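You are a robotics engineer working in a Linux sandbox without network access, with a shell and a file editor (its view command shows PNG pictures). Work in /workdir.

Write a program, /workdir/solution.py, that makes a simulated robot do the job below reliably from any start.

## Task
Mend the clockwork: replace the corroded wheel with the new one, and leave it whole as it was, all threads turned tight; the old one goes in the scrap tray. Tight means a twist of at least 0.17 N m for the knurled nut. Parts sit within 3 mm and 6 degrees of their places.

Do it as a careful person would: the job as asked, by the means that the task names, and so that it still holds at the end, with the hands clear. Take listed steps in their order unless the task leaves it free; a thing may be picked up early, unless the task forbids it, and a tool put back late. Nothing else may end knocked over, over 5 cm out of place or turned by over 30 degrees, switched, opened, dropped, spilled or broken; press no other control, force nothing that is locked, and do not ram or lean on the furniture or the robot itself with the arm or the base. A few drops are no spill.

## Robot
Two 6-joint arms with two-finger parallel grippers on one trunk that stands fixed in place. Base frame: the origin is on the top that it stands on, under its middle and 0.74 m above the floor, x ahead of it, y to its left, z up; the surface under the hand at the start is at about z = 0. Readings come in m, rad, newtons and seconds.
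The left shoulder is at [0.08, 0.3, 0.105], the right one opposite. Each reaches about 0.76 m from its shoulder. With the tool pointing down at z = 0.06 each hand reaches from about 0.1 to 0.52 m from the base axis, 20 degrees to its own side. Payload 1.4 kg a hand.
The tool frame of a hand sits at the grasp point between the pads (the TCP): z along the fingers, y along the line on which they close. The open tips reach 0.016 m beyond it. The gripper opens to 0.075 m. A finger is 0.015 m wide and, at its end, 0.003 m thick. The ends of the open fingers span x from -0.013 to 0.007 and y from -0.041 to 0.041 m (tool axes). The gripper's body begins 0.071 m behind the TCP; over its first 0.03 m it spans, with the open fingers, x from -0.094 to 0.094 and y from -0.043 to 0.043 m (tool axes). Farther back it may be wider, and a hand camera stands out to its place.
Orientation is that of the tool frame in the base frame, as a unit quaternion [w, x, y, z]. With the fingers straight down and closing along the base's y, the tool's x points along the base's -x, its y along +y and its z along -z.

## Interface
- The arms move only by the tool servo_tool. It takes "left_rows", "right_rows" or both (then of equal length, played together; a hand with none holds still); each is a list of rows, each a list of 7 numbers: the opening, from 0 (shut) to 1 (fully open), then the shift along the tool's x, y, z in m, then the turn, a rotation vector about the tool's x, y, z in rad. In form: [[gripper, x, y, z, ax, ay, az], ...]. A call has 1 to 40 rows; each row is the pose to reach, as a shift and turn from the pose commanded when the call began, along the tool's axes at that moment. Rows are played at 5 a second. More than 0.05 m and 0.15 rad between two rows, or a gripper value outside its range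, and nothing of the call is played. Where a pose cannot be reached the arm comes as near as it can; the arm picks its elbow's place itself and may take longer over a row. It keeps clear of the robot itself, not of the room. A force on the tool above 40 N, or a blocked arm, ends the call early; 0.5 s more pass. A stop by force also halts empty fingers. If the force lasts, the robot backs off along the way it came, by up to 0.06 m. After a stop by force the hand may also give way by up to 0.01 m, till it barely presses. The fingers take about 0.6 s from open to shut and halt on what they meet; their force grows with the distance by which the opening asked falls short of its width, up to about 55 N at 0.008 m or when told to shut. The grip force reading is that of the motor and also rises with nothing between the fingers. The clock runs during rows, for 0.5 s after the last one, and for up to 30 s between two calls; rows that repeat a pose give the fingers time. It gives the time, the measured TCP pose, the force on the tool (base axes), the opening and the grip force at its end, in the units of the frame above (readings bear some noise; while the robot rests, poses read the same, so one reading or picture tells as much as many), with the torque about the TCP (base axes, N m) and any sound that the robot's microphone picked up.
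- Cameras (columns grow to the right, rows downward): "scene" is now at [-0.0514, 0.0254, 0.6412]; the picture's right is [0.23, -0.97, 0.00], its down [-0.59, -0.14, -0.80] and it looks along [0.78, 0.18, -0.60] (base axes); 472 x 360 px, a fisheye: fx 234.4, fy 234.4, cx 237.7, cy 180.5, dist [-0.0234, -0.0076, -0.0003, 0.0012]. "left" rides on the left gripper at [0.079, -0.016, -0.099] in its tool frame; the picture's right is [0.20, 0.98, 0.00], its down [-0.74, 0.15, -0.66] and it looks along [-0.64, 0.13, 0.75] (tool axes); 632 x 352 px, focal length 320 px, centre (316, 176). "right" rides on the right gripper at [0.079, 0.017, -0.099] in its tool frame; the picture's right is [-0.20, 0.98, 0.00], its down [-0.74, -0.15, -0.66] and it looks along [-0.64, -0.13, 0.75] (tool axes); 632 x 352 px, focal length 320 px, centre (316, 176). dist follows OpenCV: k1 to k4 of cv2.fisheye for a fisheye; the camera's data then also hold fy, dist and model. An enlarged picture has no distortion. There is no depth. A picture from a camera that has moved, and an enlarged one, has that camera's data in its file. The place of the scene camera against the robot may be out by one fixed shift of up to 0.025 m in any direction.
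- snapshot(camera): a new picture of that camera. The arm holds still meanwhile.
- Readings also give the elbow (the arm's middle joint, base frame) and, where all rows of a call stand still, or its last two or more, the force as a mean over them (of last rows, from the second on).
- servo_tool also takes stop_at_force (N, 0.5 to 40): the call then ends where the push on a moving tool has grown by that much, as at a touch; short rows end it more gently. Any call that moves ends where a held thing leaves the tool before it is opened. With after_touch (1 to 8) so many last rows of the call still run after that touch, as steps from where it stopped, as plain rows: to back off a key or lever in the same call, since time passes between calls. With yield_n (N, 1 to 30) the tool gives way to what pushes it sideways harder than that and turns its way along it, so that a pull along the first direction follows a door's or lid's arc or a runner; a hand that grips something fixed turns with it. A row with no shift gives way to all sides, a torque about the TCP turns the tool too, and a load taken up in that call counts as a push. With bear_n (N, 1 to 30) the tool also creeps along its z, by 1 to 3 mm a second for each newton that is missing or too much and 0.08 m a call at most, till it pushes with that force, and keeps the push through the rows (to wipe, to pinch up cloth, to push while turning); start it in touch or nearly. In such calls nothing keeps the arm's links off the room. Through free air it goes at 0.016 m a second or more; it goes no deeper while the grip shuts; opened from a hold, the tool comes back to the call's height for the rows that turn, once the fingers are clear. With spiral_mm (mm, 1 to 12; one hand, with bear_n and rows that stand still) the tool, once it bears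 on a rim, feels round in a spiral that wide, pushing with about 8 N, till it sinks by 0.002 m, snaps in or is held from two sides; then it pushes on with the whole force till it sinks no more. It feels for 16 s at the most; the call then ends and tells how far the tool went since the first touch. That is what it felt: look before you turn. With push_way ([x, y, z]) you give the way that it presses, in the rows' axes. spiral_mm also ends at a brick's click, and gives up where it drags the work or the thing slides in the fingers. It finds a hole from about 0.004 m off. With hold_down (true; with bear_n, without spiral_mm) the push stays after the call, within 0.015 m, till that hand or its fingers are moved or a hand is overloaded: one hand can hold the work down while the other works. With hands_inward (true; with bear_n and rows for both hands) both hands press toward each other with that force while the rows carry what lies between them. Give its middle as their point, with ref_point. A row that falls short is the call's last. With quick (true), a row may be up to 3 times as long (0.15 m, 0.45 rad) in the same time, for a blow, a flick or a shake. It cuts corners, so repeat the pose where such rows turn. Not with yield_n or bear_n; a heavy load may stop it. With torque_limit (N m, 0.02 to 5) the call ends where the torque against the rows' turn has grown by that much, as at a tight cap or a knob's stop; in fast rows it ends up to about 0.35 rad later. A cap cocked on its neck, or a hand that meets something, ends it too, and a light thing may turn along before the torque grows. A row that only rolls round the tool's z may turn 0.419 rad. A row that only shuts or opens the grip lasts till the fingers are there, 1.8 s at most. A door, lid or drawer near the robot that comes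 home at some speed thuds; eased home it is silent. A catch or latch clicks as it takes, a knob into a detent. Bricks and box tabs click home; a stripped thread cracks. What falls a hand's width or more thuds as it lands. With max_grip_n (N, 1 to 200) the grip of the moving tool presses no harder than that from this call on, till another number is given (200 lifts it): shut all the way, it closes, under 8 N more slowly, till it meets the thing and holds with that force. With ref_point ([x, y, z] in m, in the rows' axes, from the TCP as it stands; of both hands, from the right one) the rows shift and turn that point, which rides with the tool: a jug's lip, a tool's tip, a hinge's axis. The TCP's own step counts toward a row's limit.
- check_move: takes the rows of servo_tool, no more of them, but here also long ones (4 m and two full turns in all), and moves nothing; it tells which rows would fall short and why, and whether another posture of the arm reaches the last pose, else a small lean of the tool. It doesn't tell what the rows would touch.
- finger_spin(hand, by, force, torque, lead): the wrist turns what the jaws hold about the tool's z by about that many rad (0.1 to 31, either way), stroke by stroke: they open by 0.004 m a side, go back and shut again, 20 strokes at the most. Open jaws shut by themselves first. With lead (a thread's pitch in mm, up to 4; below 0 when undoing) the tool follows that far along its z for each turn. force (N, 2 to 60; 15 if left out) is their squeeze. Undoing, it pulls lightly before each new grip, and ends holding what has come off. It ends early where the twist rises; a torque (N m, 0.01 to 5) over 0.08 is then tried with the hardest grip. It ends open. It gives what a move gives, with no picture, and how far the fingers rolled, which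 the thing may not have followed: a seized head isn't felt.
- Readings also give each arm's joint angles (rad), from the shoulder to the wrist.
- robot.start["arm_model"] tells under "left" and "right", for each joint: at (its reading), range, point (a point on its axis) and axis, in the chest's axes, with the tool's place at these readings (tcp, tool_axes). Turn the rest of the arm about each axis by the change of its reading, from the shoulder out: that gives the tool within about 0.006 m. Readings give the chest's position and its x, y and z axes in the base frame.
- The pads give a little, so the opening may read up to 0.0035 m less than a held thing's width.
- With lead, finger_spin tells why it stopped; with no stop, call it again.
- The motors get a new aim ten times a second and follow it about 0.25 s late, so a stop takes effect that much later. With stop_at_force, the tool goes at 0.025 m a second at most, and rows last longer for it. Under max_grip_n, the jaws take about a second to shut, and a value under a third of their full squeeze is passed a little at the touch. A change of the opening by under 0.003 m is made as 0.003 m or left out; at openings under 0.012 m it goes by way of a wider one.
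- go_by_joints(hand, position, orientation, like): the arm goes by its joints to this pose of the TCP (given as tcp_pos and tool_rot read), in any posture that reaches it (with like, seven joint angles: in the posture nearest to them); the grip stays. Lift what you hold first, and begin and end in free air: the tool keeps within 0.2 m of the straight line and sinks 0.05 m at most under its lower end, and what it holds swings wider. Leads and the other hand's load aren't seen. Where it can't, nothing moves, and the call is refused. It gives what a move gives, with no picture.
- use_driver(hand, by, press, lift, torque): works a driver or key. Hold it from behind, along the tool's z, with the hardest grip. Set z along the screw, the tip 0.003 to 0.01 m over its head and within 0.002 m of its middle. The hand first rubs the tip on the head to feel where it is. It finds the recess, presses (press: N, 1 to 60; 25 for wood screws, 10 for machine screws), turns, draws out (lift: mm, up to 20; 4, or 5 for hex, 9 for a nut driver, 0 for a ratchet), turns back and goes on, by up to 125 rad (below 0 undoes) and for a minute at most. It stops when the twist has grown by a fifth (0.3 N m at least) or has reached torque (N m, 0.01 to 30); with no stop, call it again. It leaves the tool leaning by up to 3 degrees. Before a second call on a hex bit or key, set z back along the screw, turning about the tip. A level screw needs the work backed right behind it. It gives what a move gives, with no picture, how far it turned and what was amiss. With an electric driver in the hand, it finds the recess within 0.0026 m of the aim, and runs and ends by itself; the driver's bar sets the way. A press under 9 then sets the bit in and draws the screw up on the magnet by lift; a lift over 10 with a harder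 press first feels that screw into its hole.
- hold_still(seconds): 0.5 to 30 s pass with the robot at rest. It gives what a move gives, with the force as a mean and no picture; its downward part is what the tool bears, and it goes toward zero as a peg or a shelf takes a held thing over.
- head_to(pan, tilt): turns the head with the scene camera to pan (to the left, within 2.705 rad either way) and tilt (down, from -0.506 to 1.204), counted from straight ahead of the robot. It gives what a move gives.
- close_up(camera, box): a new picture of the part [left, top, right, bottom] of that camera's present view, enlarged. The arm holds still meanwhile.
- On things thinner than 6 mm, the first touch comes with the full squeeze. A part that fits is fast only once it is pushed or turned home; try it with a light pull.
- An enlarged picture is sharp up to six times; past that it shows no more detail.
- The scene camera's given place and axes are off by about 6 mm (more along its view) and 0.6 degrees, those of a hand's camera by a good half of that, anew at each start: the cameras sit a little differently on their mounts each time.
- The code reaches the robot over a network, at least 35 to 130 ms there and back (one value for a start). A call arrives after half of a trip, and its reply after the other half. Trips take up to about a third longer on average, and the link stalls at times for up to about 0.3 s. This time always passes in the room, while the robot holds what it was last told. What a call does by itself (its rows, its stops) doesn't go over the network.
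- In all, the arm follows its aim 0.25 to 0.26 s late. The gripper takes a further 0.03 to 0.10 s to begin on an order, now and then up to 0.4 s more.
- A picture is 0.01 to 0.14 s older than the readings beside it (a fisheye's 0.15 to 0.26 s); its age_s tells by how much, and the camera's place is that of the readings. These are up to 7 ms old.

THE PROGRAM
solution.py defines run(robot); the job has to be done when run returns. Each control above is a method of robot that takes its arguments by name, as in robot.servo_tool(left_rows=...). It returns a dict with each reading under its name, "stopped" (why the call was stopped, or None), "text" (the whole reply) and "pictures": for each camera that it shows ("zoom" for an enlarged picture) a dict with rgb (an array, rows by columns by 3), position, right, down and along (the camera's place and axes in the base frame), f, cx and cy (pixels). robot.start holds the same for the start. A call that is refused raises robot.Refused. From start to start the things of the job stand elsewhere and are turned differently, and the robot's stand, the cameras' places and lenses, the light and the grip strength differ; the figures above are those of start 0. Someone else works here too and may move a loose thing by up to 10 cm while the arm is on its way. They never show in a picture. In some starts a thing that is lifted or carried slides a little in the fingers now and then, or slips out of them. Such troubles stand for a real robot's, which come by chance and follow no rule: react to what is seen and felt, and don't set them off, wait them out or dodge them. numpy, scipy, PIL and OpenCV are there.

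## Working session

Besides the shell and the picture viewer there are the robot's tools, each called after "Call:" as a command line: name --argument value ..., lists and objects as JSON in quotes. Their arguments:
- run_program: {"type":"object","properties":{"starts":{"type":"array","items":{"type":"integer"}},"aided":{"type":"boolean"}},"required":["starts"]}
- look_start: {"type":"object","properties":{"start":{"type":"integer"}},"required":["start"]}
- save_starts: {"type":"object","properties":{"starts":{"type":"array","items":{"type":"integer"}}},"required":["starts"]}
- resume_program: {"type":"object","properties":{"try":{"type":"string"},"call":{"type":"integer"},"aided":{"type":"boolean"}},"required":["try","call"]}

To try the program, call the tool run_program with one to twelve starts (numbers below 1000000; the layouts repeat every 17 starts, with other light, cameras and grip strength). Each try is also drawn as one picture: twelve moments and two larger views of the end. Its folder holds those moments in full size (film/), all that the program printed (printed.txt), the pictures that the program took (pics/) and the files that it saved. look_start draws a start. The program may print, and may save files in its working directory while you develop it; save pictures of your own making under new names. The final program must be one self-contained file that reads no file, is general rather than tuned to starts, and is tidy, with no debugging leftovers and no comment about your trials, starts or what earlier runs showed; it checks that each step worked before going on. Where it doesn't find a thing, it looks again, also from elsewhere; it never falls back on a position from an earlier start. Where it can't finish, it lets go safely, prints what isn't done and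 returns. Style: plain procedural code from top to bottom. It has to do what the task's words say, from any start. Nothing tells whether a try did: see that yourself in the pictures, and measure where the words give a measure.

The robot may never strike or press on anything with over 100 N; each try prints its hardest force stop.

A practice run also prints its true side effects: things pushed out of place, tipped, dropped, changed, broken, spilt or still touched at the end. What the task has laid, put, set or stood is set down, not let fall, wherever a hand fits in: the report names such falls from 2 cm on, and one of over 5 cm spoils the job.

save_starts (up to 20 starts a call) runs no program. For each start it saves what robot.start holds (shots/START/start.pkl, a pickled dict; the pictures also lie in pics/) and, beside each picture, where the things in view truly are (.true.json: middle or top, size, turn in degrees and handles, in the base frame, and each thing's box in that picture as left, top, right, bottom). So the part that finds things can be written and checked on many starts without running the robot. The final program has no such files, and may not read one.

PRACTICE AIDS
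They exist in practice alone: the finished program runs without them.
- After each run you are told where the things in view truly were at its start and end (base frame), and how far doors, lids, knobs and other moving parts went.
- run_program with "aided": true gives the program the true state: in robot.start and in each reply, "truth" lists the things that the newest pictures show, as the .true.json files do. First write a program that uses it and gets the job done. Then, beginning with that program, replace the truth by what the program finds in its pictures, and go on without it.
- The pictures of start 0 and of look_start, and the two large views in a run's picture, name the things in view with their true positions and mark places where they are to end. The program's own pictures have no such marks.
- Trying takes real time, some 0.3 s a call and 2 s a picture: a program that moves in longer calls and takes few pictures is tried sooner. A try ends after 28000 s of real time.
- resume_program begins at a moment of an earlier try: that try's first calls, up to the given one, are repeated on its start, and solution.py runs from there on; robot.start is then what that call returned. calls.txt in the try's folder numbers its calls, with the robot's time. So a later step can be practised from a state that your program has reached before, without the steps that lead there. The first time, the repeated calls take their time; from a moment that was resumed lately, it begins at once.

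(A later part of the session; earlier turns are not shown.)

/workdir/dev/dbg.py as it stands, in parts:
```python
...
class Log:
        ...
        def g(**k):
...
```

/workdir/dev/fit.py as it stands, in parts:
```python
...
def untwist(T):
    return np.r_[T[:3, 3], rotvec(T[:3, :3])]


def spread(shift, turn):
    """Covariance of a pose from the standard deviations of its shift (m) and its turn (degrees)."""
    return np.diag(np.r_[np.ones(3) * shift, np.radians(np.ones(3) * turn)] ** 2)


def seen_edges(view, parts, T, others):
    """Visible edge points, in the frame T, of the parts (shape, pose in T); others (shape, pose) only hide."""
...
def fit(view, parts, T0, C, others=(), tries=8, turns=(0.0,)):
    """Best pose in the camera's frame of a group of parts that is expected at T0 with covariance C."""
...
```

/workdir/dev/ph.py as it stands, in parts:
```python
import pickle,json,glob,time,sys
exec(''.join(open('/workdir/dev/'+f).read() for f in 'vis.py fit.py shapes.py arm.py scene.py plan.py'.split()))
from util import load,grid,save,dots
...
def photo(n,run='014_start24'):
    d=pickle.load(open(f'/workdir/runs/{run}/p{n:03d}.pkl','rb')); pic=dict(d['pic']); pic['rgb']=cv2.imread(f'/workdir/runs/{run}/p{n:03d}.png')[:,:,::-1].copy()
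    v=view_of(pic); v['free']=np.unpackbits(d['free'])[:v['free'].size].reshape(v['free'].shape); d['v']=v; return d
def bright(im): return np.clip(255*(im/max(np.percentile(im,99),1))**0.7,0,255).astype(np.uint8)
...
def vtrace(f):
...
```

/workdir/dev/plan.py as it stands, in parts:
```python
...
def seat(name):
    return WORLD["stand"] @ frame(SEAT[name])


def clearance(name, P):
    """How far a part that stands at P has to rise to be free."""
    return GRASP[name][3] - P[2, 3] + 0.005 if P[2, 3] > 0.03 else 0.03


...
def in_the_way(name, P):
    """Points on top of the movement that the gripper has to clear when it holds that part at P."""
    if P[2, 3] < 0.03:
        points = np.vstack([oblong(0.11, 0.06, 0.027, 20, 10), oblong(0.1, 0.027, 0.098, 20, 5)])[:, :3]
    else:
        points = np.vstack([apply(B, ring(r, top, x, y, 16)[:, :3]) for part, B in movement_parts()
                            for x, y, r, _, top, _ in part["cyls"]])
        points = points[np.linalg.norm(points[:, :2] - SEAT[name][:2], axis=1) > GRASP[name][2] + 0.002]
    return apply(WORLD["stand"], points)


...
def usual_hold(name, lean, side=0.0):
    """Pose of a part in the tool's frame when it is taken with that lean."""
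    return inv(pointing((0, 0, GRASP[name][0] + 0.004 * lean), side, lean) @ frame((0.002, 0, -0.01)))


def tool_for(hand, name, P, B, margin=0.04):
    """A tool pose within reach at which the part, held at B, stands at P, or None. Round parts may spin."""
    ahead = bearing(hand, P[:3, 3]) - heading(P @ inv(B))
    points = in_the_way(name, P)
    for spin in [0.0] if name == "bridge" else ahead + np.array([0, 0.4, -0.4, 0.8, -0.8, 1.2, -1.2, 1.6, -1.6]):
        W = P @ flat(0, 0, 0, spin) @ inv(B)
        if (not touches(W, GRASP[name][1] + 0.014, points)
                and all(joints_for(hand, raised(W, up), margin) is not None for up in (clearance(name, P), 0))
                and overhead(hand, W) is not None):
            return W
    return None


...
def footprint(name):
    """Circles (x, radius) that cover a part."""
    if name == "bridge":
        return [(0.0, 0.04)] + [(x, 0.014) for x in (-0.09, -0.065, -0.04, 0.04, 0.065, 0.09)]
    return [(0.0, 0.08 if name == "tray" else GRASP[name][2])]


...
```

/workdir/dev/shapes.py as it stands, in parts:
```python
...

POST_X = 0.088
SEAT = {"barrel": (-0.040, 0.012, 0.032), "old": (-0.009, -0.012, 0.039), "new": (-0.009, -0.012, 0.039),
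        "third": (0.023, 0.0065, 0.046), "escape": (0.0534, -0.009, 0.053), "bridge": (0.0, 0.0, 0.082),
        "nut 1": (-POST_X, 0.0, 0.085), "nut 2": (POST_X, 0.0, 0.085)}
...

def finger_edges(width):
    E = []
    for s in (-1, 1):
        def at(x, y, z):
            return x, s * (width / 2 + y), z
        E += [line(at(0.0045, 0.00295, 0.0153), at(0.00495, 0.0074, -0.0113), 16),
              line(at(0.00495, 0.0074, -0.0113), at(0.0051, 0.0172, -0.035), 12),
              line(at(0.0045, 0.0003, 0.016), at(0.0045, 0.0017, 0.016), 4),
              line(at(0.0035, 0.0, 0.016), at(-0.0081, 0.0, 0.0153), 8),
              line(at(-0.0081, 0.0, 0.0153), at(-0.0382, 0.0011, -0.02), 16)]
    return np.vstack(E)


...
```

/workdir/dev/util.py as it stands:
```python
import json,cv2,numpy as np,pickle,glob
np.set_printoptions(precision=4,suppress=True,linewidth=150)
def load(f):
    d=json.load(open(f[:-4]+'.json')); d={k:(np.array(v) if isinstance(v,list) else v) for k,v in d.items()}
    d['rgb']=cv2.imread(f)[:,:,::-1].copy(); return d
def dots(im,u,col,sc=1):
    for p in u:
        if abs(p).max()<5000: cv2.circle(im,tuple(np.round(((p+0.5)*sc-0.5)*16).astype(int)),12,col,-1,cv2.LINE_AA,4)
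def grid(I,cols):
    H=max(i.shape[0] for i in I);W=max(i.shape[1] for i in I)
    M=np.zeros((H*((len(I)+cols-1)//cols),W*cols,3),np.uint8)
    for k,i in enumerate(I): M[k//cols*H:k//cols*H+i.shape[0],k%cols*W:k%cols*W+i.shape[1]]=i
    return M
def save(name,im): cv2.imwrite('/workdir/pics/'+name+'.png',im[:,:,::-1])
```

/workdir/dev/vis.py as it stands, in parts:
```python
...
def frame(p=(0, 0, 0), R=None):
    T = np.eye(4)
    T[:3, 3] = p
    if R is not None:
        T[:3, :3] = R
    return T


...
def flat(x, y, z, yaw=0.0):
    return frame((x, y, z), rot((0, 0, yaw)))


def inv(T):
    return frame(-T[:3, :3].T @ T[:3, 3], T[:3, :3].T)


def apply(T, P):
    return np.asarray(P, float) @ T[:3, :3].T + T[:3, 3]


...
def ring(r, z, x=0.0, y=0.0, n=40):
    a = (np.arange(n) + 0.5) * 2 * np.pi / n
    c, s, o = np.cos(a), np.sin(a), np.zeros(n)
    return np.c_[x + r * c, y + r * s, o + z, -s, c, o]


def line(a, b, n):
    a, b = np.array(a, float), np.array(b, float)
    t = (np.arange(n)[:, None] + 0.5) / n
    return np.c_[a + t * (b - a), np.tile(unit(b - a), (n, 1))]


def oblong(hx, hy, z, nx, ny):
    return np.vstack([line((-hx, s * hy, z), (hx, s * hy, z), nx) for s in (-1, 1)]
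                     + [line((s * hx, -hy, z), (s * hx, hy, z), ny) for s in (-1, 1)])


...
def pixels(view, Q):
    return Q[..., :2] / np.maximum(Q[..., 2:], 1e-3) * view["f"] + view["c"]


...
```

View /workdir/pics/m.png

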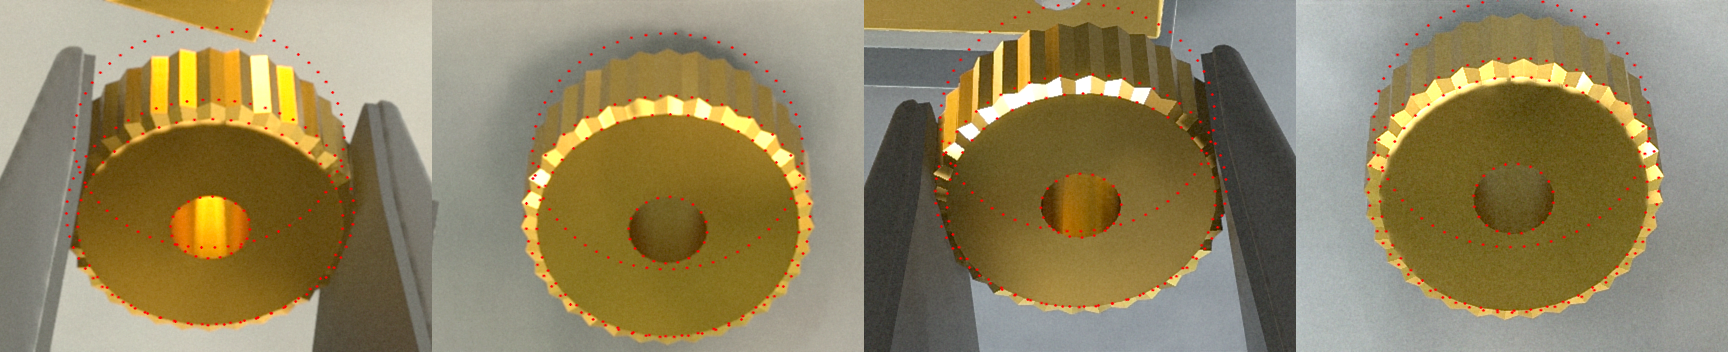

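```bash
cd /workdir/dev; python3 - <<'E'
s=open('shapes.py').read()
a=s.index("POST_X = "); b=s.index("def finger_edges")
s=s[:a]+'''SEAT = {"barrel": (-0.040, 0.012, 0.032), "old wheel": (-0.009, -0.0121, 0.039), "new wheel": (-0.009, -0.0121, 0.039),
        "third wheel": (0.0234, 0.0062, 0.046), "escape wheel": (0.0532, -0.0093, 0.053), "bridge": (0.0, 0.0, 0.082),
        "first nut": (-0.088, 0.0, 0.085), "second nut": (0.088, 0.0, 0.085)}
NUTS = ("first nut", "second nut")
POSTS = [SEAT[name][:2] for name in NUTS]
ARBORS = [SEAT[name] for name in ("new wheel", "third wheel", "escape wheel")]


def shape(edges, cyls=(), boxes=(), **more):
    """Edges are points with tangents. The solids are upright cylinders (x, y, radius, foot, top, number of points
    on each flank) and centred boxes (half length, half width, foot, top)."""
    return {"edges": np.vstack(edges), "cyls": list(cyls), "boxes": list(boxes), **more}


def wheel(r, teeth, holes, circle=0.0, hole=0.0, saw=False):
    def at(k, depth):
        return (r - depth) * np.cos(2 * np.pi * k / teeth), (r - depth) * np.sin(2 * np.pi * k / teeth), 0.011
    edges = [ring(0.007, 0.025, n=24), ring(0.0028, 0.025, n=12)]
    for k in range(teeth):
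        edges += ([line(at(k + 0.2, 0), at(k + 1, 0.0021), 3)] if saw else
                  [line(at(k + 0.15, 0), at(k + 0.45, 0), 1), line(at(k + 0.6, 0.0021), at(k + 1, 0.0021), 1)])
    edges += [ring(hole, 0.011, circle * np.cos(a), circle * np.sin(a), int(8 + 2400 * hole))
              for a in np.linspace(0, 2 * np.pi, holes, endpoint=False)]
    return shape(edges, [(0, 0, r - 0.0012, 0.008, 0.011, 0), (0, 0, 0.007, 0.011, 0.025, 6)],
                 radius=r, width=0.014, pad=0.0195, pin=0.022)


# Of a part that is handled: width and pad tell how wide it is where the pads take it and how high up that is,
# pin how far the pin that it sits on rises above its seat.
SHAPE = {
    "stand": shape([oblong(0.0999, 0.0499, 0.0267, 60, 30), oblong(0.1101, 0.0598, 0.0215, 30, 16)]
                   + [ring(0.002, 0.0963, x, y, 10) for x, y in POSTS]
                   + [ring(0.0015, z + 0.022, x, y, 8) for x, y, z in ARBORS],
                   [(x, y, 0.0057, 0.027, 0.082, 16) for x, y in POSTS] + [(x, y, 0.003, 0.082, 0.0955, 0) for x, y in POSTS]
                   + [(x, y, 0.0025, z, z + 0.021, 5) for x, y, z in ARBORS]
                   + [(x, y, 0.0046, 0.027, z, 4) for x, y, z in ARBORS]),
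    "bridge": shape([oblong(0.0999, 0.0119, 0.0028, 50, 8), ring(0.0252, 0.016, n=60)]
                    + [ring(0.0036, 0.003, x, y, 12) for x, y in POSTS],
                    [(0, 0, 0.027, 0.003, 0.0145, 4)], [(0.0999, 0.0119, 0, 0.0028)],
                    radius=0.027, width=0.054, pad=0.0125, pin=0.0143),
    "tray": shape([oblong(0.059, 0.054, 0.022, 30, 30)], radius=0.08),
    "barrel": wheel(0.032, 64, 0), "third wheel": wheel(0.026, 48, 5, 0.015, 0.0049),
    "escape wheel": wheel(0.021, 24, 6, 0.0125, 0.0022, saw=True)}
SHAPE["old wheel"] = SHAPE["new wheel"] = wheel(0.03, 56, 4, 0.017, 0.0068)
SHAPE["first nut"] = SHAPE["second nut"] = shape(
    [ring(0.0033, 0.013, n=20), ring(0.011, 0.013, n=44)], [(0, 0, 0.0118, 0.004, 0.0115, 0)],
    radius=0.0125, width=0.025, pad=0.0095, pin=0.0113)


'''+s[b:]
open('shapes.py','w').write(s)
s=open('plan.py').read()
s=s.replace('GRASP[name][3] - P[2, 3] + 0.005','SHAPE[name]["pin"] + 0.005').replace('GRASP[name][2]','SHAPE[name]["radius"]').replace('GRASP[name][1]','SHAPE[name]["width"]').replace('GRASP[name][0]','SHAPE[name]["pad"]').replace('0.08 if name == "tray" else ','')
open('plan.py','w').write(s)
E
cat >> ph.py <<'E'
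NEW={'nut 1':'first nut','nut 2':'second nut','old':'old wheel','new':'new wheel','third':'third wheel','escape':'escape wheel'}
def nm(n): return NEW.get(n,n)
def show(v,parts,T,others=()):
    im=bright(v['rgb']); E=seen_edges(v,parts,T,others); dots(im,pixels(v,apply(T,E[:,:3])),(255,0,0)); return im
def mm(D): return (untwist(D)*[1e3,1e3,1e3,57.3,57.3,57.3]).round(1)
E
python3 - <<'E'
exec(open('/workdir/dev/ph.py').read())
I=[]
for k in (4,5,6,7,11,12,13,14,20,21,22,23,29,30,31,32,38,39,40,41,47,48,49,50):
    p=photo(k); n=nm(p['tag'].split(' ',1)[1]); T0=inv(p['cam'])@p['P']
    if 'wheel' in n and 'held' in p['tag']: T0=T0@frame((0,0,-.0065))
    t=time.time(); f=fit(p['v'],[(SHAPE[n],np.eye(4))],T0,spread(.002,(2,2,6)),tries=4 if 'wheel' in n else 8,turns=np.arange(0,6.28 if 'third' in n else 1.57,.2) if 'wheel' in n else (0,))
    print(k,p['tag'],'%.2f %d'%(f['score'],f['count']),mm(inv(T0)@f['pose']),(np.sqrt(np.diag(f['cov']))*[1e3,1e3,1e3,57,57,57]).round(2),'%.1fs'%(time.time()-t))
    if k in (21,23,29,32,39,49): I.append(show(p['v'],[(SHAPE[n],np.eye(4))],f['pose']))
save('m',grid(I,2))
E
```

```text
4 held nut 1 0.80 52 [-0.2 -0.4  0.3 -0.1 -0.  -0. ] [0.79 0.23 0.8  0.7  0.81 5.97] 0.1s
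5 held nut 1 0.72 47 [-0.3 -0.5  0.4  0.1 -0.1  0. ] [1.16 0.45 1.24 1.57 1.38 5.97] 0.0s
6 parked nut 1 0.94 64 [ 1.7  2.1 -0.5  0.5  0.5 -0. ] [0.46 0.18 0.55 0.68 0.65 5.97] 0.1s
7 parked nut 1 0.92 64 [ 2.1  2.1 -1.3 -0.2  1.7 -0.1] [0.92 0.42 1.2  1.56 1.37 5.96] 0.1s
11 held nut 2 0.86 57 [-0.9  1.2  0.2 -0.2  0.4 -0. ] [0.6  0.17 0.62 0.68 0.68 5.97] 0.1s
12 held nut 2 0.77 51 [-0.1  0.9 -0.7 -0.4  0.3  0. ] [1.13 0.41 1.26 1.58 1.32 5.97] 0.0s
13 parked nut 2 0.81 64 [-0.7  0.6  1.1 -0.  -0.4  0. ] [0.31 0.41 0.58 0.74 0.74 5.97] 0.1s
14 parked nut 2 0.66 64 [-0.7  0.1  0.5  0.1 -0.4  0.1] [0.66 0.82 1.33 1.68 1.68 5.97] 0.0s
20 held bridge 0.88 79 [-0.5 -0.6  0.  -0.2 -0.7 -0.8] [0.14 0.31 0.37 0.38 0.44 0.32] 0.1s
21 held bridge 0.76 159 [ 0.1 -0.5 -0.5  0.1  0.3 -0. ] [0.15 0.16 0.18 0.41 0.15 0.13] 0.1s
22 parked bridge 0.76 102 [-0.6 -1.4 -1.4 -0.4  0.9  0.2] [0.15 0.25 0.38 0.39 0.55 0.32] 0.1s
23 parked bridge 0.85 180 [-0.6 -1.5 -1.1 -2.  -0.2 -0.2] [0.12 0.17 0.23 0.46 0.17 0.12] 0.1s
29 held escape 0.68 111 [ 0.3 -0.   3.6 -0.1 -0.1 43. ] [0.36 0.18 0.49 0.53 0.48 0.56] 0.3s
30 held escape 0.55 102 [ 0.4 -0.4  2.6 -0.6  2.  43.2] [0.63 0.36 0.86 0.96 1.07 1.05] 0.2s
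31 parked escape 0.66 170 [ 2.7 -0.1  1.2 -0.2  0.2 80. ] [0.09 0.27 0.39 0.31 0.3  0.33] 0.4s
32 parked escape 0.62 168 [ 3.   0.3  0.6  0.6  0.4 80.9] [0.22 0.57 0.87 0.8  0.77 0.71] 0.2s
38 held third 0.82 152 [  1.    1.1   3.3  -0.2  -0.4 -50.6] [0.12 0.2  0.23 0.36 0.35 0.35] 1.2s
39 held third 0.57 146 [  0.6   1.4   3.1  -0.6  -0.  -50.4] [0.26 0.4  0.5  0.69 0.67 0.64] 0.8s
40 parked third 0.85 218 [  1.7   0.4  -1.8  -0.2   0.3 -32.1] [0.11 0.19 0.28 0.29 0.3  0.28] 1.1s
41 parked third 0.50 210 [  1.9   0.5  -1.9  -0.4   0.4 -32.7] [0.24 0.43 0.63 0.62 0.78 0.66] 0.7s
47 held old 0.65 171 [ 0.1  0.8  3.5  0.4  0.3 35.2] [0.19 0.1  0.21 0.31 0.34 0.31] 0.3s
48 held old 0.57 162 [ 0.3  0.9  3.2  0.3  0.7 35.1] [0.33 0.18 0.38 0.55 0.63 0.57] 0.2s
49 parked old 0.85 230 [ 0.4  0.2 -2.6  0.5  0.3 33.3] [0.18 0.1  0.27 0.31 0.31 0.28] 0.2s
50 parked old 0.64 226 [ 0.2  0.  -2.3  0.2  0.3 33.2] [0.32 0.16 0.44 0.55 0.54 0.53] 0.2s
```

View /workdir/pics/m.png

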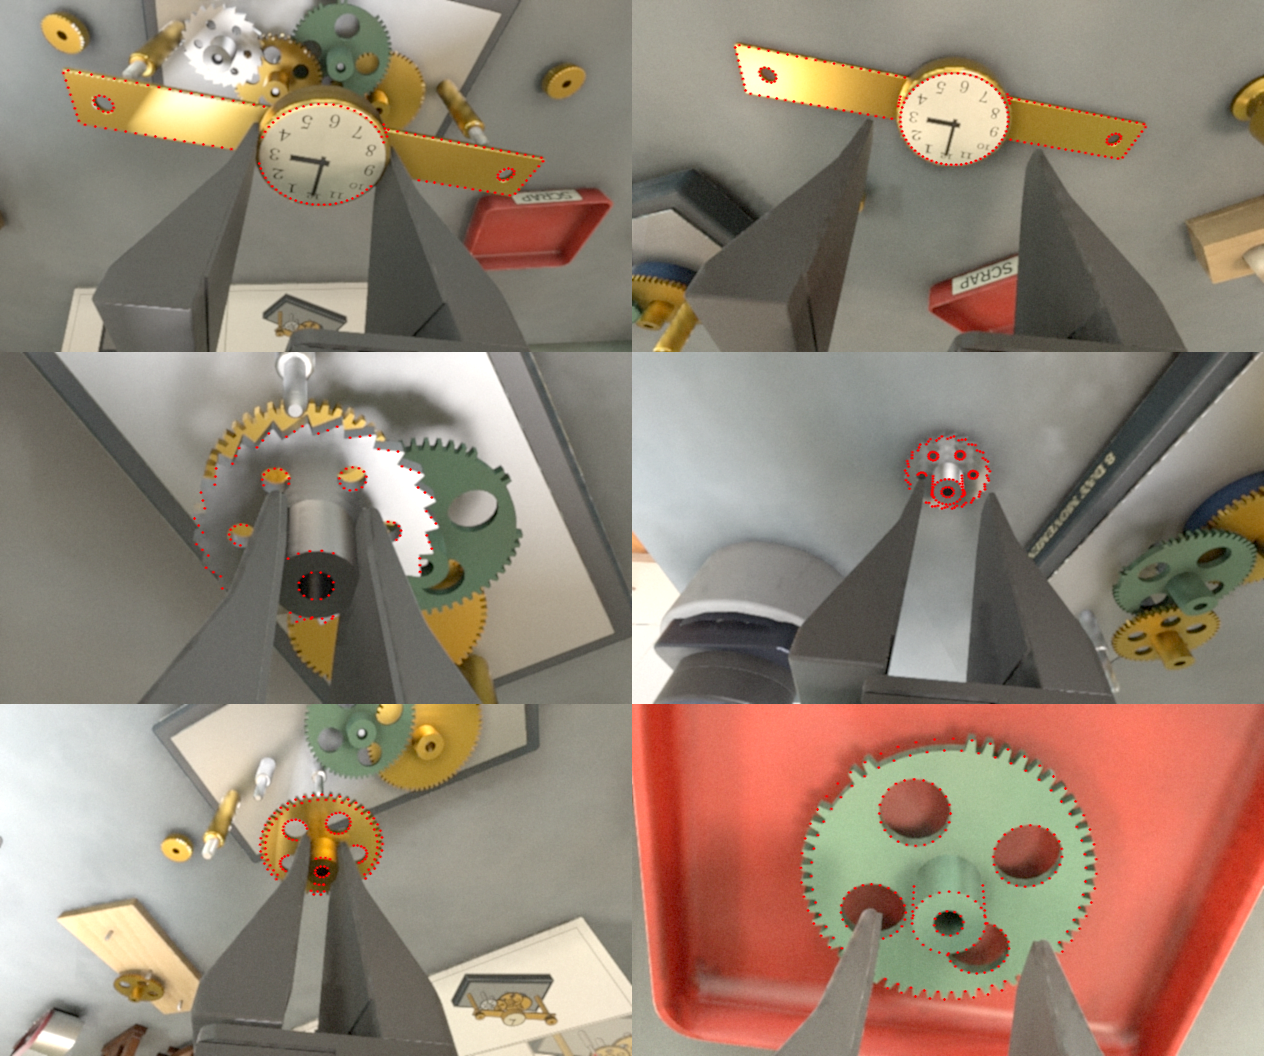

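```bash
cd /workdir/dev
cat > t_false.py <<'E'
exec(open('/workdir/dev/ph.py').read())
rng=np.random.default_rng(0)
for f in sorted(glob.glob('/workdir/runs/014_start24/v*.pkl')+glob.glob('/workdir/runs/00[79]_start7/v00[1-4].pkl')):
    d=vtrace(f); v=d['v']; parts=[(SHAPE['stand'],np.eye(4))]+[(SHAPE[nm(n)],frame(SEAT[nm(n)])) for n in d['WORLD']['fitted']]
    oth=[(SHAPE[nm(n)],o[1]@frame((0,0,-.003*('wheel' in nm(n))))) for o,(n,_) in zip(d['others'],d['WORLD']['held'].values())]
    T=d['found']['pose']; t=time.time(); g=fit(v,parts,T,spread(.0015,.5),oth,4); t=time.time()-t
    o=[]
    for k in range(8):
        a=rng.uniform(0,6.28) if k>3 else k*np.pi/2; r=rng.uniform(.008,.03)
        h=fit(v,parts,T@flat(r*np.cos(a),r*np.sin(a),0,rng.normal()*.02*(k>3)),spread(.002,.5),oth,4)
        if np.abs(mm(inv(g['pose'])@h['pose'])[:3]).max()>3: o.append(h['score'])
    print(f[-20:],'%.2f -> %.2f n %d %.2fs'%(d['found']['score'],g['score'],g['count'],t),np.round(sorted(o)[::-1][:3],2))
E
python3 t_false.py
```

```text
/007_start7/v001.pkl 0.73 -> 0.64 n 754 0.08s [0.2  0.18 0.17]
/007_start7/v002.pkl 0.72 -> 0.62 n 382 0.06s [0.23 0.22 0.17]
/007_start7/v003.pkl 0.73 -> 0.62 n 373 0.06s [0.2  0.19 0.19]
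/007_start7/v004.pkl 0.71 -> 0.60 n 375 0.06s [0.21 0.2  0.18]
/009_start7/v001.pkl 0.82 -> 0.74 n 145 0.04s [0.46 0.4  0.39]
/009_start7/v002.pkl 0.79 -> 0.63 n 502 0.05s [0.4  0.34 0.34]
014_start24/v001.pkl 0.69 -> 0.59 n 757 0.08s [0.2  0.2  0.14]
014_start24/v002.pkl 0.66 -> 0.60 n 628 0.07s [0.31 0.27 0.24]
014_start24/v003.pkl 0.56 -> 0.54 n 554 0.06s [0.31 0.31 0.25]
014_start24/v008.pkl 0.72 -> 0.61 n 767 0.07s [0.22 0.2  0.17]
014_start24/v009.pkl 0.70 -> 0.65 n 440 0.06s [0.24 0.21 0.2 ]
014_start24/v010.pkl 0.73 -> 0.60 n 407 0.06s [0.18 0.17 0.16]
014_start24/v015.pkl 0.72 -> 0.65 n 638 0.07s [0.24 0.22 0.18]
014_start24/v017.pkl 0.67 -> 0.62 n 615 0.07s [0.2  0.19 0.15]
014_start24/v019.pkl 0.63 -> 0.58 n 548 0.06s [0.16 0.16 0.14]
014_start24/v024.pkl 0.74 -> 0.61 n 769 0.06s [0.26 0.26 0.26]
014_start24/v026.pkl 0.73 -> 0.64 n 529 0.05s [0.32 0.31 0.26]
014_start24/v028.pkl 0.84 -> 0.73 n 391 0.04s [0.33 0.19 0.18]
014_start24/v033.pkl 0.66 -> 0.63 n 689 0.06s [0.22 0.21 0.19]
014_start24/v035.pkl 0.60 -> 0.66 n 689 0.06s [0.2  0.16 0.15]
014_start24/v037.pkl 0.65 -> 0.64 n 511 0.05s [0.19 0.18 0.18]
014_start24/v042.pkl 0.69 -> 0.64 n 681 0.05s [0.21 0.21 0.14]
014_start24/v044.pkl 0.60 -> 0.65 n 575 0.05s [0.21 0.2  0.18]
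014_start24/v046.pkl 0.70 -> 0.68 n 364 0.04s [0.28 0.24 0.22]
014_start24/v051.pkl 0.72 -> 0.63 n 496 0.04s [0.32 0.32 0.29]
014_start24/v053.pkl 0.74 -> 0.68 n 504 0.04s [0.36 0.28 0.28]
014_start24/v055.pkl 0.80 -> 0.67 n 483 0.04s [0.36 0.29 0.24]
```

```bash
cd /workdir; ls; ls dev; cat dev/mk; wc -l dev/*.py
```

```text
__pycache__
dev
pics
runs
shots
solution.py
start0
T005.pkl
arm.py
ba0.py
ba1.py
ba2.py
ba3.py
base.py
dbg.py
e1.py
e10.py
e2.py
e3.py
e4.py
e5.py
e6.py
e7.py
e8.py
e9.py
err.py
err2.py
fing.py
fit.py
job.py
kin.py
mk
mont.py
ph.py
plan.py
scene.py
shapes.py
t_false.py
t_plan.py
t_reach.py
t_scene.py
util.py
vis.py
#!/bin/sh
cd /workdir/dev; cat vis.py fit.py shapes.py arm.py scene.py plan.py job.py dbg.py $1 > ../solution.py; python3 -m py_compile ../solution.py
  222 dev/arm.py
   21 dev/ba0.py
   45 dev/ba1.py
   51 dev/ba2.py
   69 dev/ba3.py
   40 dev/base.py
   73 dev/dbg.py
   31 dev/e1.py
   69 dev/e10.py
   34 dev/e2.py
   23 dev/e3.py
   22 dev/e4.py
   26 dev/e5.py
   30 dev/e6.py
   36 dev/e7.py
   18 dev/e8.py
   23 dev/e9.py
    8 dev/err.py
   27 dev/err2.py
   57 dev/fing.py
   76 dev/fit.py
   80 dev/job.py
   34 dev/kin.py
   11 dev/mont.py
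   25 dev/ph.py
  150 dev/plan.py
   78 dev/scene.py
   71 dev/shapes.py
   12 dev/t_false.py
   17 dev/t_plan.py
   14 dev/t_reach.py
   21 dev/t_scene.py
   14 dev/util.py
  141 dev/vis.py
 1669 total
```

```bash
cd /workdir/dev; cat vis.py fit.py shapes.py
```

```text
import numpy as np, cv2
from scipy.spatial.transform import Rotation


def frame(p=(0, 0, 0), R=None):
    T = np.eye(4)
    T[:3, 3] = p
    if R is not None:
        T[:3, :3] = R
    return T


def rot(v):
    return cv2.Rodrigues(np.asarray(v, float))[0]


def rotvec(R):
    return Rotation.from_matrix(R).as_rotvec()


def flat(x, y, z, yaw=0.0):
    return frame((x, y, z), rot((0, 0, yaw)))


def inv(T):
    return frame(-T[:3, :3].T @ T[:3, 3], T[:3, :3].T)


def apply(T, P):
    return np.asarray(P, float) @ T[:3, :3].T + T[:3, 3]


def unit(v):
    return v / np.maximum(np.linalg.norm(v, axis=-1, keepdims=True), 1e-12)


def ring(r, z, x=0.0, y=0.0, n=40):
    a = (np.arange(n) + 0.5) * 2 * np.pi / n
    c, s, o = np.cos(a), np.sin(a), np.zeros(n)
    return np.c_[x + r * c, y + r * s, o + z, -s, c, o]


def line(a, b, n):
    a, b = np.array(a, float), np.array(b, float)
    t = (np.arange(n)[:, None] + 0.5) / n
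    return np.c_[a + t * (b - a), np.tile(unit(b - a), (n, 1))]


def oblong(hx, hy, z, nx, ny):
    return np.vstack([line((-hx, s * hy, z), (hx, s * hy, z), nx) for s in (-1, 1)]
                     + [line((s * hx, -hy, z), (s * hx, hy, z), ny) for s in (-1, 1)])


def outline(shape, eye):
    """Edge points with tangents of a shape, with the flanks of its cylinders as seen from eye."""
    E = [shape["edges"]]
    for x, y, r, z0, z1, n in shape["cyls"]:
        d = eye[:2] - (x, y)
        if n:
            for s in (-1, 1):
                a = np.arctan2(d[1], d[0]) + s * np.arccos(min(1.0, r / np.hypot(*d)))
                q = (x + r * np.cos(a), y + r * np.sin(a))
                E.append(line((*q, z0), (*q, z1), n))
    return np.vstack(E)


def hidden(P, eye, shape, grow):
    """Which of the points P the solids of a shape, grown by that much, hide from eye."""
    D = eye - P
    D[np.abs(D) < 1e-9] = 1e-9
    out = np.zeros(len(P), bool)
    for x, y, r, z0, z1, _ in shape["cyls"]:
        ta, tb = (z0 - grow - P[:, 2]) / D[:, 2], (z1 + grow - P[:, 2]) / D[:, 2]
        q = P[:, :2] - (x, y)
        a, b = (D[:, :2] ** 2).sum(1), (q * D[:, :2]).sum(1)
        disc = b * b - a * ((q * q).sum(1) - (r + grow) ** 2)
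        w = np.sqrt(np.maximum(disc, 0))
        lo = np.maximum(np.maximum(np.minimum(ta, tb), (-b - w) / a), 0)
        hi = np.minimum(np.minimum(np.maximum(ta, tb), (-b + w) / a), 1)
        out |= (disc > 0) & (lo < hi)
    for hx, hy, z0, z1 in shape["boxes"]:
        ta = (np.array([-hx, -hy, z0]) - grow - P) / D
        tb = (np.array([hx, hy, z1]) + grow - P) / D
        out |= np.maximum(np.minimum(ta, tb).max(1), 0) < np.minimum(np.maximum(ta, tb).min(1), 1)
    return out


def gradients(rgb, blur):
    img = cv2.GaussianBlur(np.log(rgb.astype(np.float32) + 40), (0, 0), blur)
    gx, gy = cv2.Sobel(img, cv2.CV_32F, 1, 0) / 8, cv2.Sobel(img, cv2.CV_32F, 0, 1) / 8
    return np.dstack([(gx * gx).sum(2), (gx * gy).sum(2), (gy * gy).sum(2)])


def view_of(pic):
    """A picture with its camera's pose and its colour gradients."""
    grad = gradients(pic["rgb"], 1.0)
    R = Rotation.from_matrix(np.array([pic["right"], pic["down"], pic["along"]]).T).as_matrix()
    return {"rgb": pic["rgb"], "grad": grad, "f": pic["f"], "c": np.array([pic["cx"], pic["cy"]]) - 0.5,
            "grain": max(np.sqrt(np.percentile(grad[..., 0] + grad[..., 2], 40)), 0.003),
            "pose": frame(pic["position"], R), "free": np.ones(grad.shape[:2], np.uint8)}


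def pixels(view, Q):
    return Q[..., :2] / np.maximum(Q[..., 2:], 1e-3) * view["f"] + view["c"]


def in_sight(view, E, T, blockers):
    """Mask of the edge points E (frame T in the camera) that lie in the picture and are not hidden."""
    Q = apply(T, E[:, :3])
    u = np.round(pixels(view, Q)).astype(int)
    h, w = view["free"].shape
    ok = (Q[:, 2] > 0.02) & (u[:, 0] > 2) & (u[:, 0] < w - 3) & (u[:, 1] > 2) & (u[:, 1] < h - 3)
    ok[ok] = view["free"][u[ok, 1], u[ok, 0]] > 0
    for shape, B, grow in blockers:
        Bi = inv(B)
        ok[ok] = ~hidden(apply(Bi, Q[ok]), Bi[:3, 3], shape, grow)
    return ok


def normals(view, E, T):
    Q = apply(T, E[:, :3])
    u = pixels(view, Q)
    t = unit(pixels(view, Q + 1e-4 * E[:, 3:] @ T[:3, :3].T) - u)
    return Q, u, np.c_[-t[:, 1], t[:, 0]]


def edge_peaks(view, u, n, reach):
    """Offsets and strengths of the picture's edges along the normals n through the pixels u."""
    s = np.arange(-reach - 1, reach + 2, dtype=np.float32)
    at = (u[:, None] + s[None, :, None] * n[:, None]).astype(np.float32)
    g = cv2.remap(view["grad"], at[..., 0], at[..., 1], cv2.INTER_LINEAR)
    free = cv2.remap(view["free"], at[..., 0], at[..., 1], cv2.INTER_NEAREST)
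    nx, ny = n[:, :1], n[:, 1:]
    across = np.maximum(g[..., 0] * nx * nx + 2 * g[..., 1] * nx * ny + g[..., 2] * ny * ny, 1e-12)
    aligned = np.clip((across / (g[..., 0] + g[..., 2] + 1e-12) - 0.7) / 0.2, 0, 1)
    m = np.sqrt(across)
    a, b, c = m[:, :-2], m[:, 1:-1], m[:, 2:]
    peak = (b > a) & (b >= c) & (free[:, 1:-1] > 0)
    offset = s[1:-1] + np.clip(0.5 * (a - c) / np.minimum(a - 2 * b + c, -1e-9), -0.5, 0.5)
    q = (b / (3 * view["grain"])) ** 3
    return offset, peak * aligned[:, 1:-1] * q / (1 + q)


def twist(d):
    return frame(d[:3], rot(d[3:]))


def untwist(T):
    return np.r_[T[:3, 3], rotvec(T[:3, :3])]


def spread(shift, turn):
    """Covariance of a pose from the standard deviations of its shift (m) and its turn (degrees)."""
    return np.diag(np.r_[np.ones(3) * shift, np.radians(np.ones(3) * turn)] ** 2)


def seen_edges(view, parts, T, others):
    """Visible edge points, in the frame T, of the parts (shape, pose in T); others (shape, pose) only hide."""
    eye = inv(T)[:3, 3]
    E = []
    for part, B in parts:
        e = outline(part, apply(inv(B), eye))
        E.append(np.c_[apply(B, e[:, :3]), e[:, 3:] @ B[:3, :3].T])
    E = np.vstack(E)
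    blockers = [(part, T @ B, -0.0003) for part, B in parts] + [(part, B, 0.0005) for part, B in others]
    return E[in_sight(view, E, T, blockers)]


def settle(view, E, T0, C, d, blurs):
    """Draw the edges E, at T0 twisted by d, onto the picture's edges. C is the prior covariance of d."""
    Ci = np.linalg.inv(C)
    for blur in blurs:
        T = T0 @ twist(d)
        Q, u, n = normals(view, E, T)
        offset, strength = edge_peaks(view, u, n, int(2.5 * blur + 2))
        g = view["f"] / Q[:, 2:] * np.c_[n, -(n * Q[:, :2]).sum(1, keepdims=True) / Q[:, 2:]] @ T0[:3, :3]
        J = np.c_[g, np.cross(E[:, :3] @ rot(d[3:]).T, g)]
        step = np.zeros(6)
        for _ in range(4):
            w = strength * np.exp(-0.5 * ((offset - (J @ step)[:, None]) / blur) ** 2)
            total = w.sum(1)
            y = (w * offset).sum(1) / (total + 1e-9)
            JW = J.T * (total / (total + 0.3) / (2 * blur) ** 2)
            H = JW @ J + Ci
            step = np.linalg.solve(H, JW @ y - Ci @ d)
        d = d + step
    hits = (strength * np.exp(-0.5 * ((offset - (J @ step)[:, None]) / max(blur, 1.0)) ** 2)).max(1)
    return d, np.linalg.inv(H), hits


def fit(view, parts, T0, C, others=(), tries=8, turns=(0.0,)):
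    """Best pose in the camera's frame of a group of parts that is expected at T0 with covariance C."""
    rng = np.random.default_rng(1)
    root = np.linalg.cholesky(C)
    fine = 1.0 if view["f"] < 700 else 1.5
    best = {"pose": T0, "cov": C, "score": 0.0, "count": 0, "merit": -np.inf}
    for turn in turns:
        Tk = T0 @ flat(0, 0, 0, turn)
        turned = np.kron(np.eye(2), rot((0, 0, -turn)))
        Ck = turned @ C @ turned.T
        E = seen_edges(view, parts, Tk, others)
        if len(E) < 12:
            continue
        u = pixels(view, apply(Tk, E[:, :3]))
        starts = [np.zeros(6)] + [turned @ root @ rng.normal(size=6) for _ in range(max(tries - 1, 6))]
        wander = np.mean([np.abs(pixels(view, apply(Tk @ twist(d), E[:, :3])) - u).mean() for d in starts[1:]])
        ladder = [b * fine for b in (8, 6, 4, 3, 2, 1.4) if b * fine < 1.5 * wander] + [fine]
        for k, d in enumerate(starts[:tries]):
            d = settle(view, E[::2] if len(E) > 200 else E, Tk, Ck, d, ladder[min(k % 3, len(ladder) - 1):])[0]
            E1 = seen_edges(view, parts, Tk @ twist(d), others)
            if len(E1) < 12:
                continue
            d, cov, hits = settle(view, E1, Tk, Ck, d, [fine, 0.7 * fine])
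            merit = hits.sum() / (len(hits) + 10) - 0.002 * d @ np.linalg.solve(Ck, d)
            if merit > best["merit"]:
                best = {"pose": Tk @ twist(d), "cov": cov, "score": hits.mean(), "count": len(hits), "merit": merit}
    return best


# ---------------------------------------------------------------- the parts (metres, each in its own frame)

SEAT = {"barrel": (-0.040, 0.012, 0.032), "old wheel": (-0.009, -0.0121, 0.039), "new wheel": (-0.009, -0.0121, 0.039),
        "third wheel": (0.0234, 0.0062, 0.046), "escape wheel": (0.0532, -0.0093, 0.053), "bridge": (0.0, 0.0, 0.082),
        "first nut": (-0.088, 0.0, 0.085), "second nut": (0.088, 0.0, 0.085)}
NUTS = ("first nut", "second nut")
POSTS = [SEAT[name][:2] for name in NUTS]
ARBORS = [SEAT[name] for name in ("new wheel", "third wheel", "escape wheel")]


def shape(edges, cyls=(), boxes=(), **more):
    """Edges are points with tangents. The solids are upright cylinders (x, y, radius, foot, top, number of points
    on each flank) and centred boxes (half length, half width, foot, top)."""
    return {"edges": np.vstack(edges), "cyls": list(cyls), "boxes": list(boxes), **more}


def wheel(r, teeth, holes, circle=0.0, hole=0.0, saw=False):
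    def at(k, depth):
        return (r - depth) * np.cos(2 * np.pi * k / teeth), (r - depth) * np.sin(2 * np.pi * k / teeth), 0.011
    edges = [ring(0.007, 0.025, n=24), ring(0.0028, 0.025, n=12)]
    for k in range(teeth):
        edges += ([line(at(k + 0.2, 0), at(k + 1, 0.0021), 3)] if saw else
                  [line(at(k + 0.15, 0), at(k + 0.45, 0), 1), line(at(k + 0.6, 0.0021), at(k + 1, 0.0021), 1)])
    edges += [ring(hole, 0.011, circle * np.cos(a), circle * np.sin(a), int(8 + 2400 * hole))
              for a in np.linspace(0, 2 * np.pi, holes, endpoint=False)]
    return shape(edges, [(0, 0, r - 0.0012, 0.008, 0.011, 0), (0, 0, 0.007, 0.011, 0.025, 6)],
                 radius=r, width=0.014, pad=0.0195, pin=0.022)


# Of a part that is handled: width and pad tell how wide it is where the pads take it and how high up that is,
# pin how far the pin that it sits on rises above its seat.
SHAPE = {
    "stand": shape([oblong(0.0999, 0.0499, 0.0267, 60, 30), oblong(0.1101, 0.0598, 0.0215, 30, 16)]
                   + [ring(0.002, 0.0963, x, y, 10) for x, y in POSTS]
                   + [ring(0.0015, z + 0.022, x, y, 8) for x, y, z in ARBORS],
                   [(x, y, 0.0057, 0.027, 0.082, 16) for x, y in POSTS] + [(x, y, 0.003, 0.082, 0.0955, 0) for x, y in POSTS]
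                   + [(x, y, 0.0025, z, z + 0.021, 5) for x, y, z in ARBORS]
                   + [(x, y, 0.0046, 0.027, z, 4) for x, y, z in ARBORS]),
    "bridge": shape([oblong(0.0999, 0.0119, 0.0028, 50, 8), ring(0.0252, 0.016, n=60)]
                    + [ring(0.0036, 0.003, x, y, 12) for x, y in POSTS],
                    [(0, 0, 0.027, 0.003, 0.0145, 4)], [(0.0999, 0.0119, 0, 0.0028)],
                    radius=0.027, width=0.054, pad=0.0125, pin=0.0143),
    "tray": shape([oblong(0.059, 0.054, 0.022, 30, 30)], radius=0.08),
    "barrel": wheel(0.032, 64, 0), "third wheel": wheel(0.026, 48, 5, 0.015, 0.0049),
    "escape wheel": wheel(0.021, 24, 6, 0.0125, 0.0022, saw=True)}
SHAPE["old wheel"] = SHAPE["new wheel"] = wheel(0.03, 56, 4, 0.017, 0.0068)
SHAPE["first nut"] = SHAPE["second nut"] = shape(
    [ring(0.0033, 0.013, n=20), ring(0.011, 0.013, n=44)], [(0, 0, 0.0118, 0.004, 0.0115, 0)],
    radius=0.0125, width=0.025, pad=0.0095, pin=0.0113)


def finger_edges(width):
    E = []
    for s in (-1, 1):
        def at(x, y, z):
            return x, s * (width / 2 + y), z
        E += [line(at(0.0045, 0.00295, 0.0153), at(0.00495, 0.0074, -0.0113), 16),
              line(at(0.00495, 0.0074, -0.0113), at(0.0051, 0.0172, -0.035), 12),
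              line(at(0.0045, 0.0003, 0.016), at(0.0045, 0.0017, 0.016), 4),
              line(at(0.0035, 0.0, 0.016), at(-0.0081, 0.0, 0.0153), 8),
              line(at(-0.0081, 0.0, 0.0153), at(-0.0382, 0.0011, -0.02), 16)]
    return np.vstack(E)


def finger_hulls(width):
    tip = [(0.005, 0, 0.0165), (0.005, 0.003, 0.016), (-0.0085, 0, 0.016), (-0.0085, 0.003, 0.016)]
    waist = [(0.005, 0, -0.0113), (0.005, 0.0075, -0.0113), (-0.031, 0, -0.0113), (-0.031, 0.0075, -0.0113)]
    root = [(0.007, 0, -0.06), (0.007, 0.03, -0.06), (-0.075, 0, -0.06), (-0.075, 0.03, -0.06)]
    return [(np.array(h) + (0, width / 2, 0)) * (1, s, 1) for h in (tip + waist, waist + root) for s in (-1, 1)]
```

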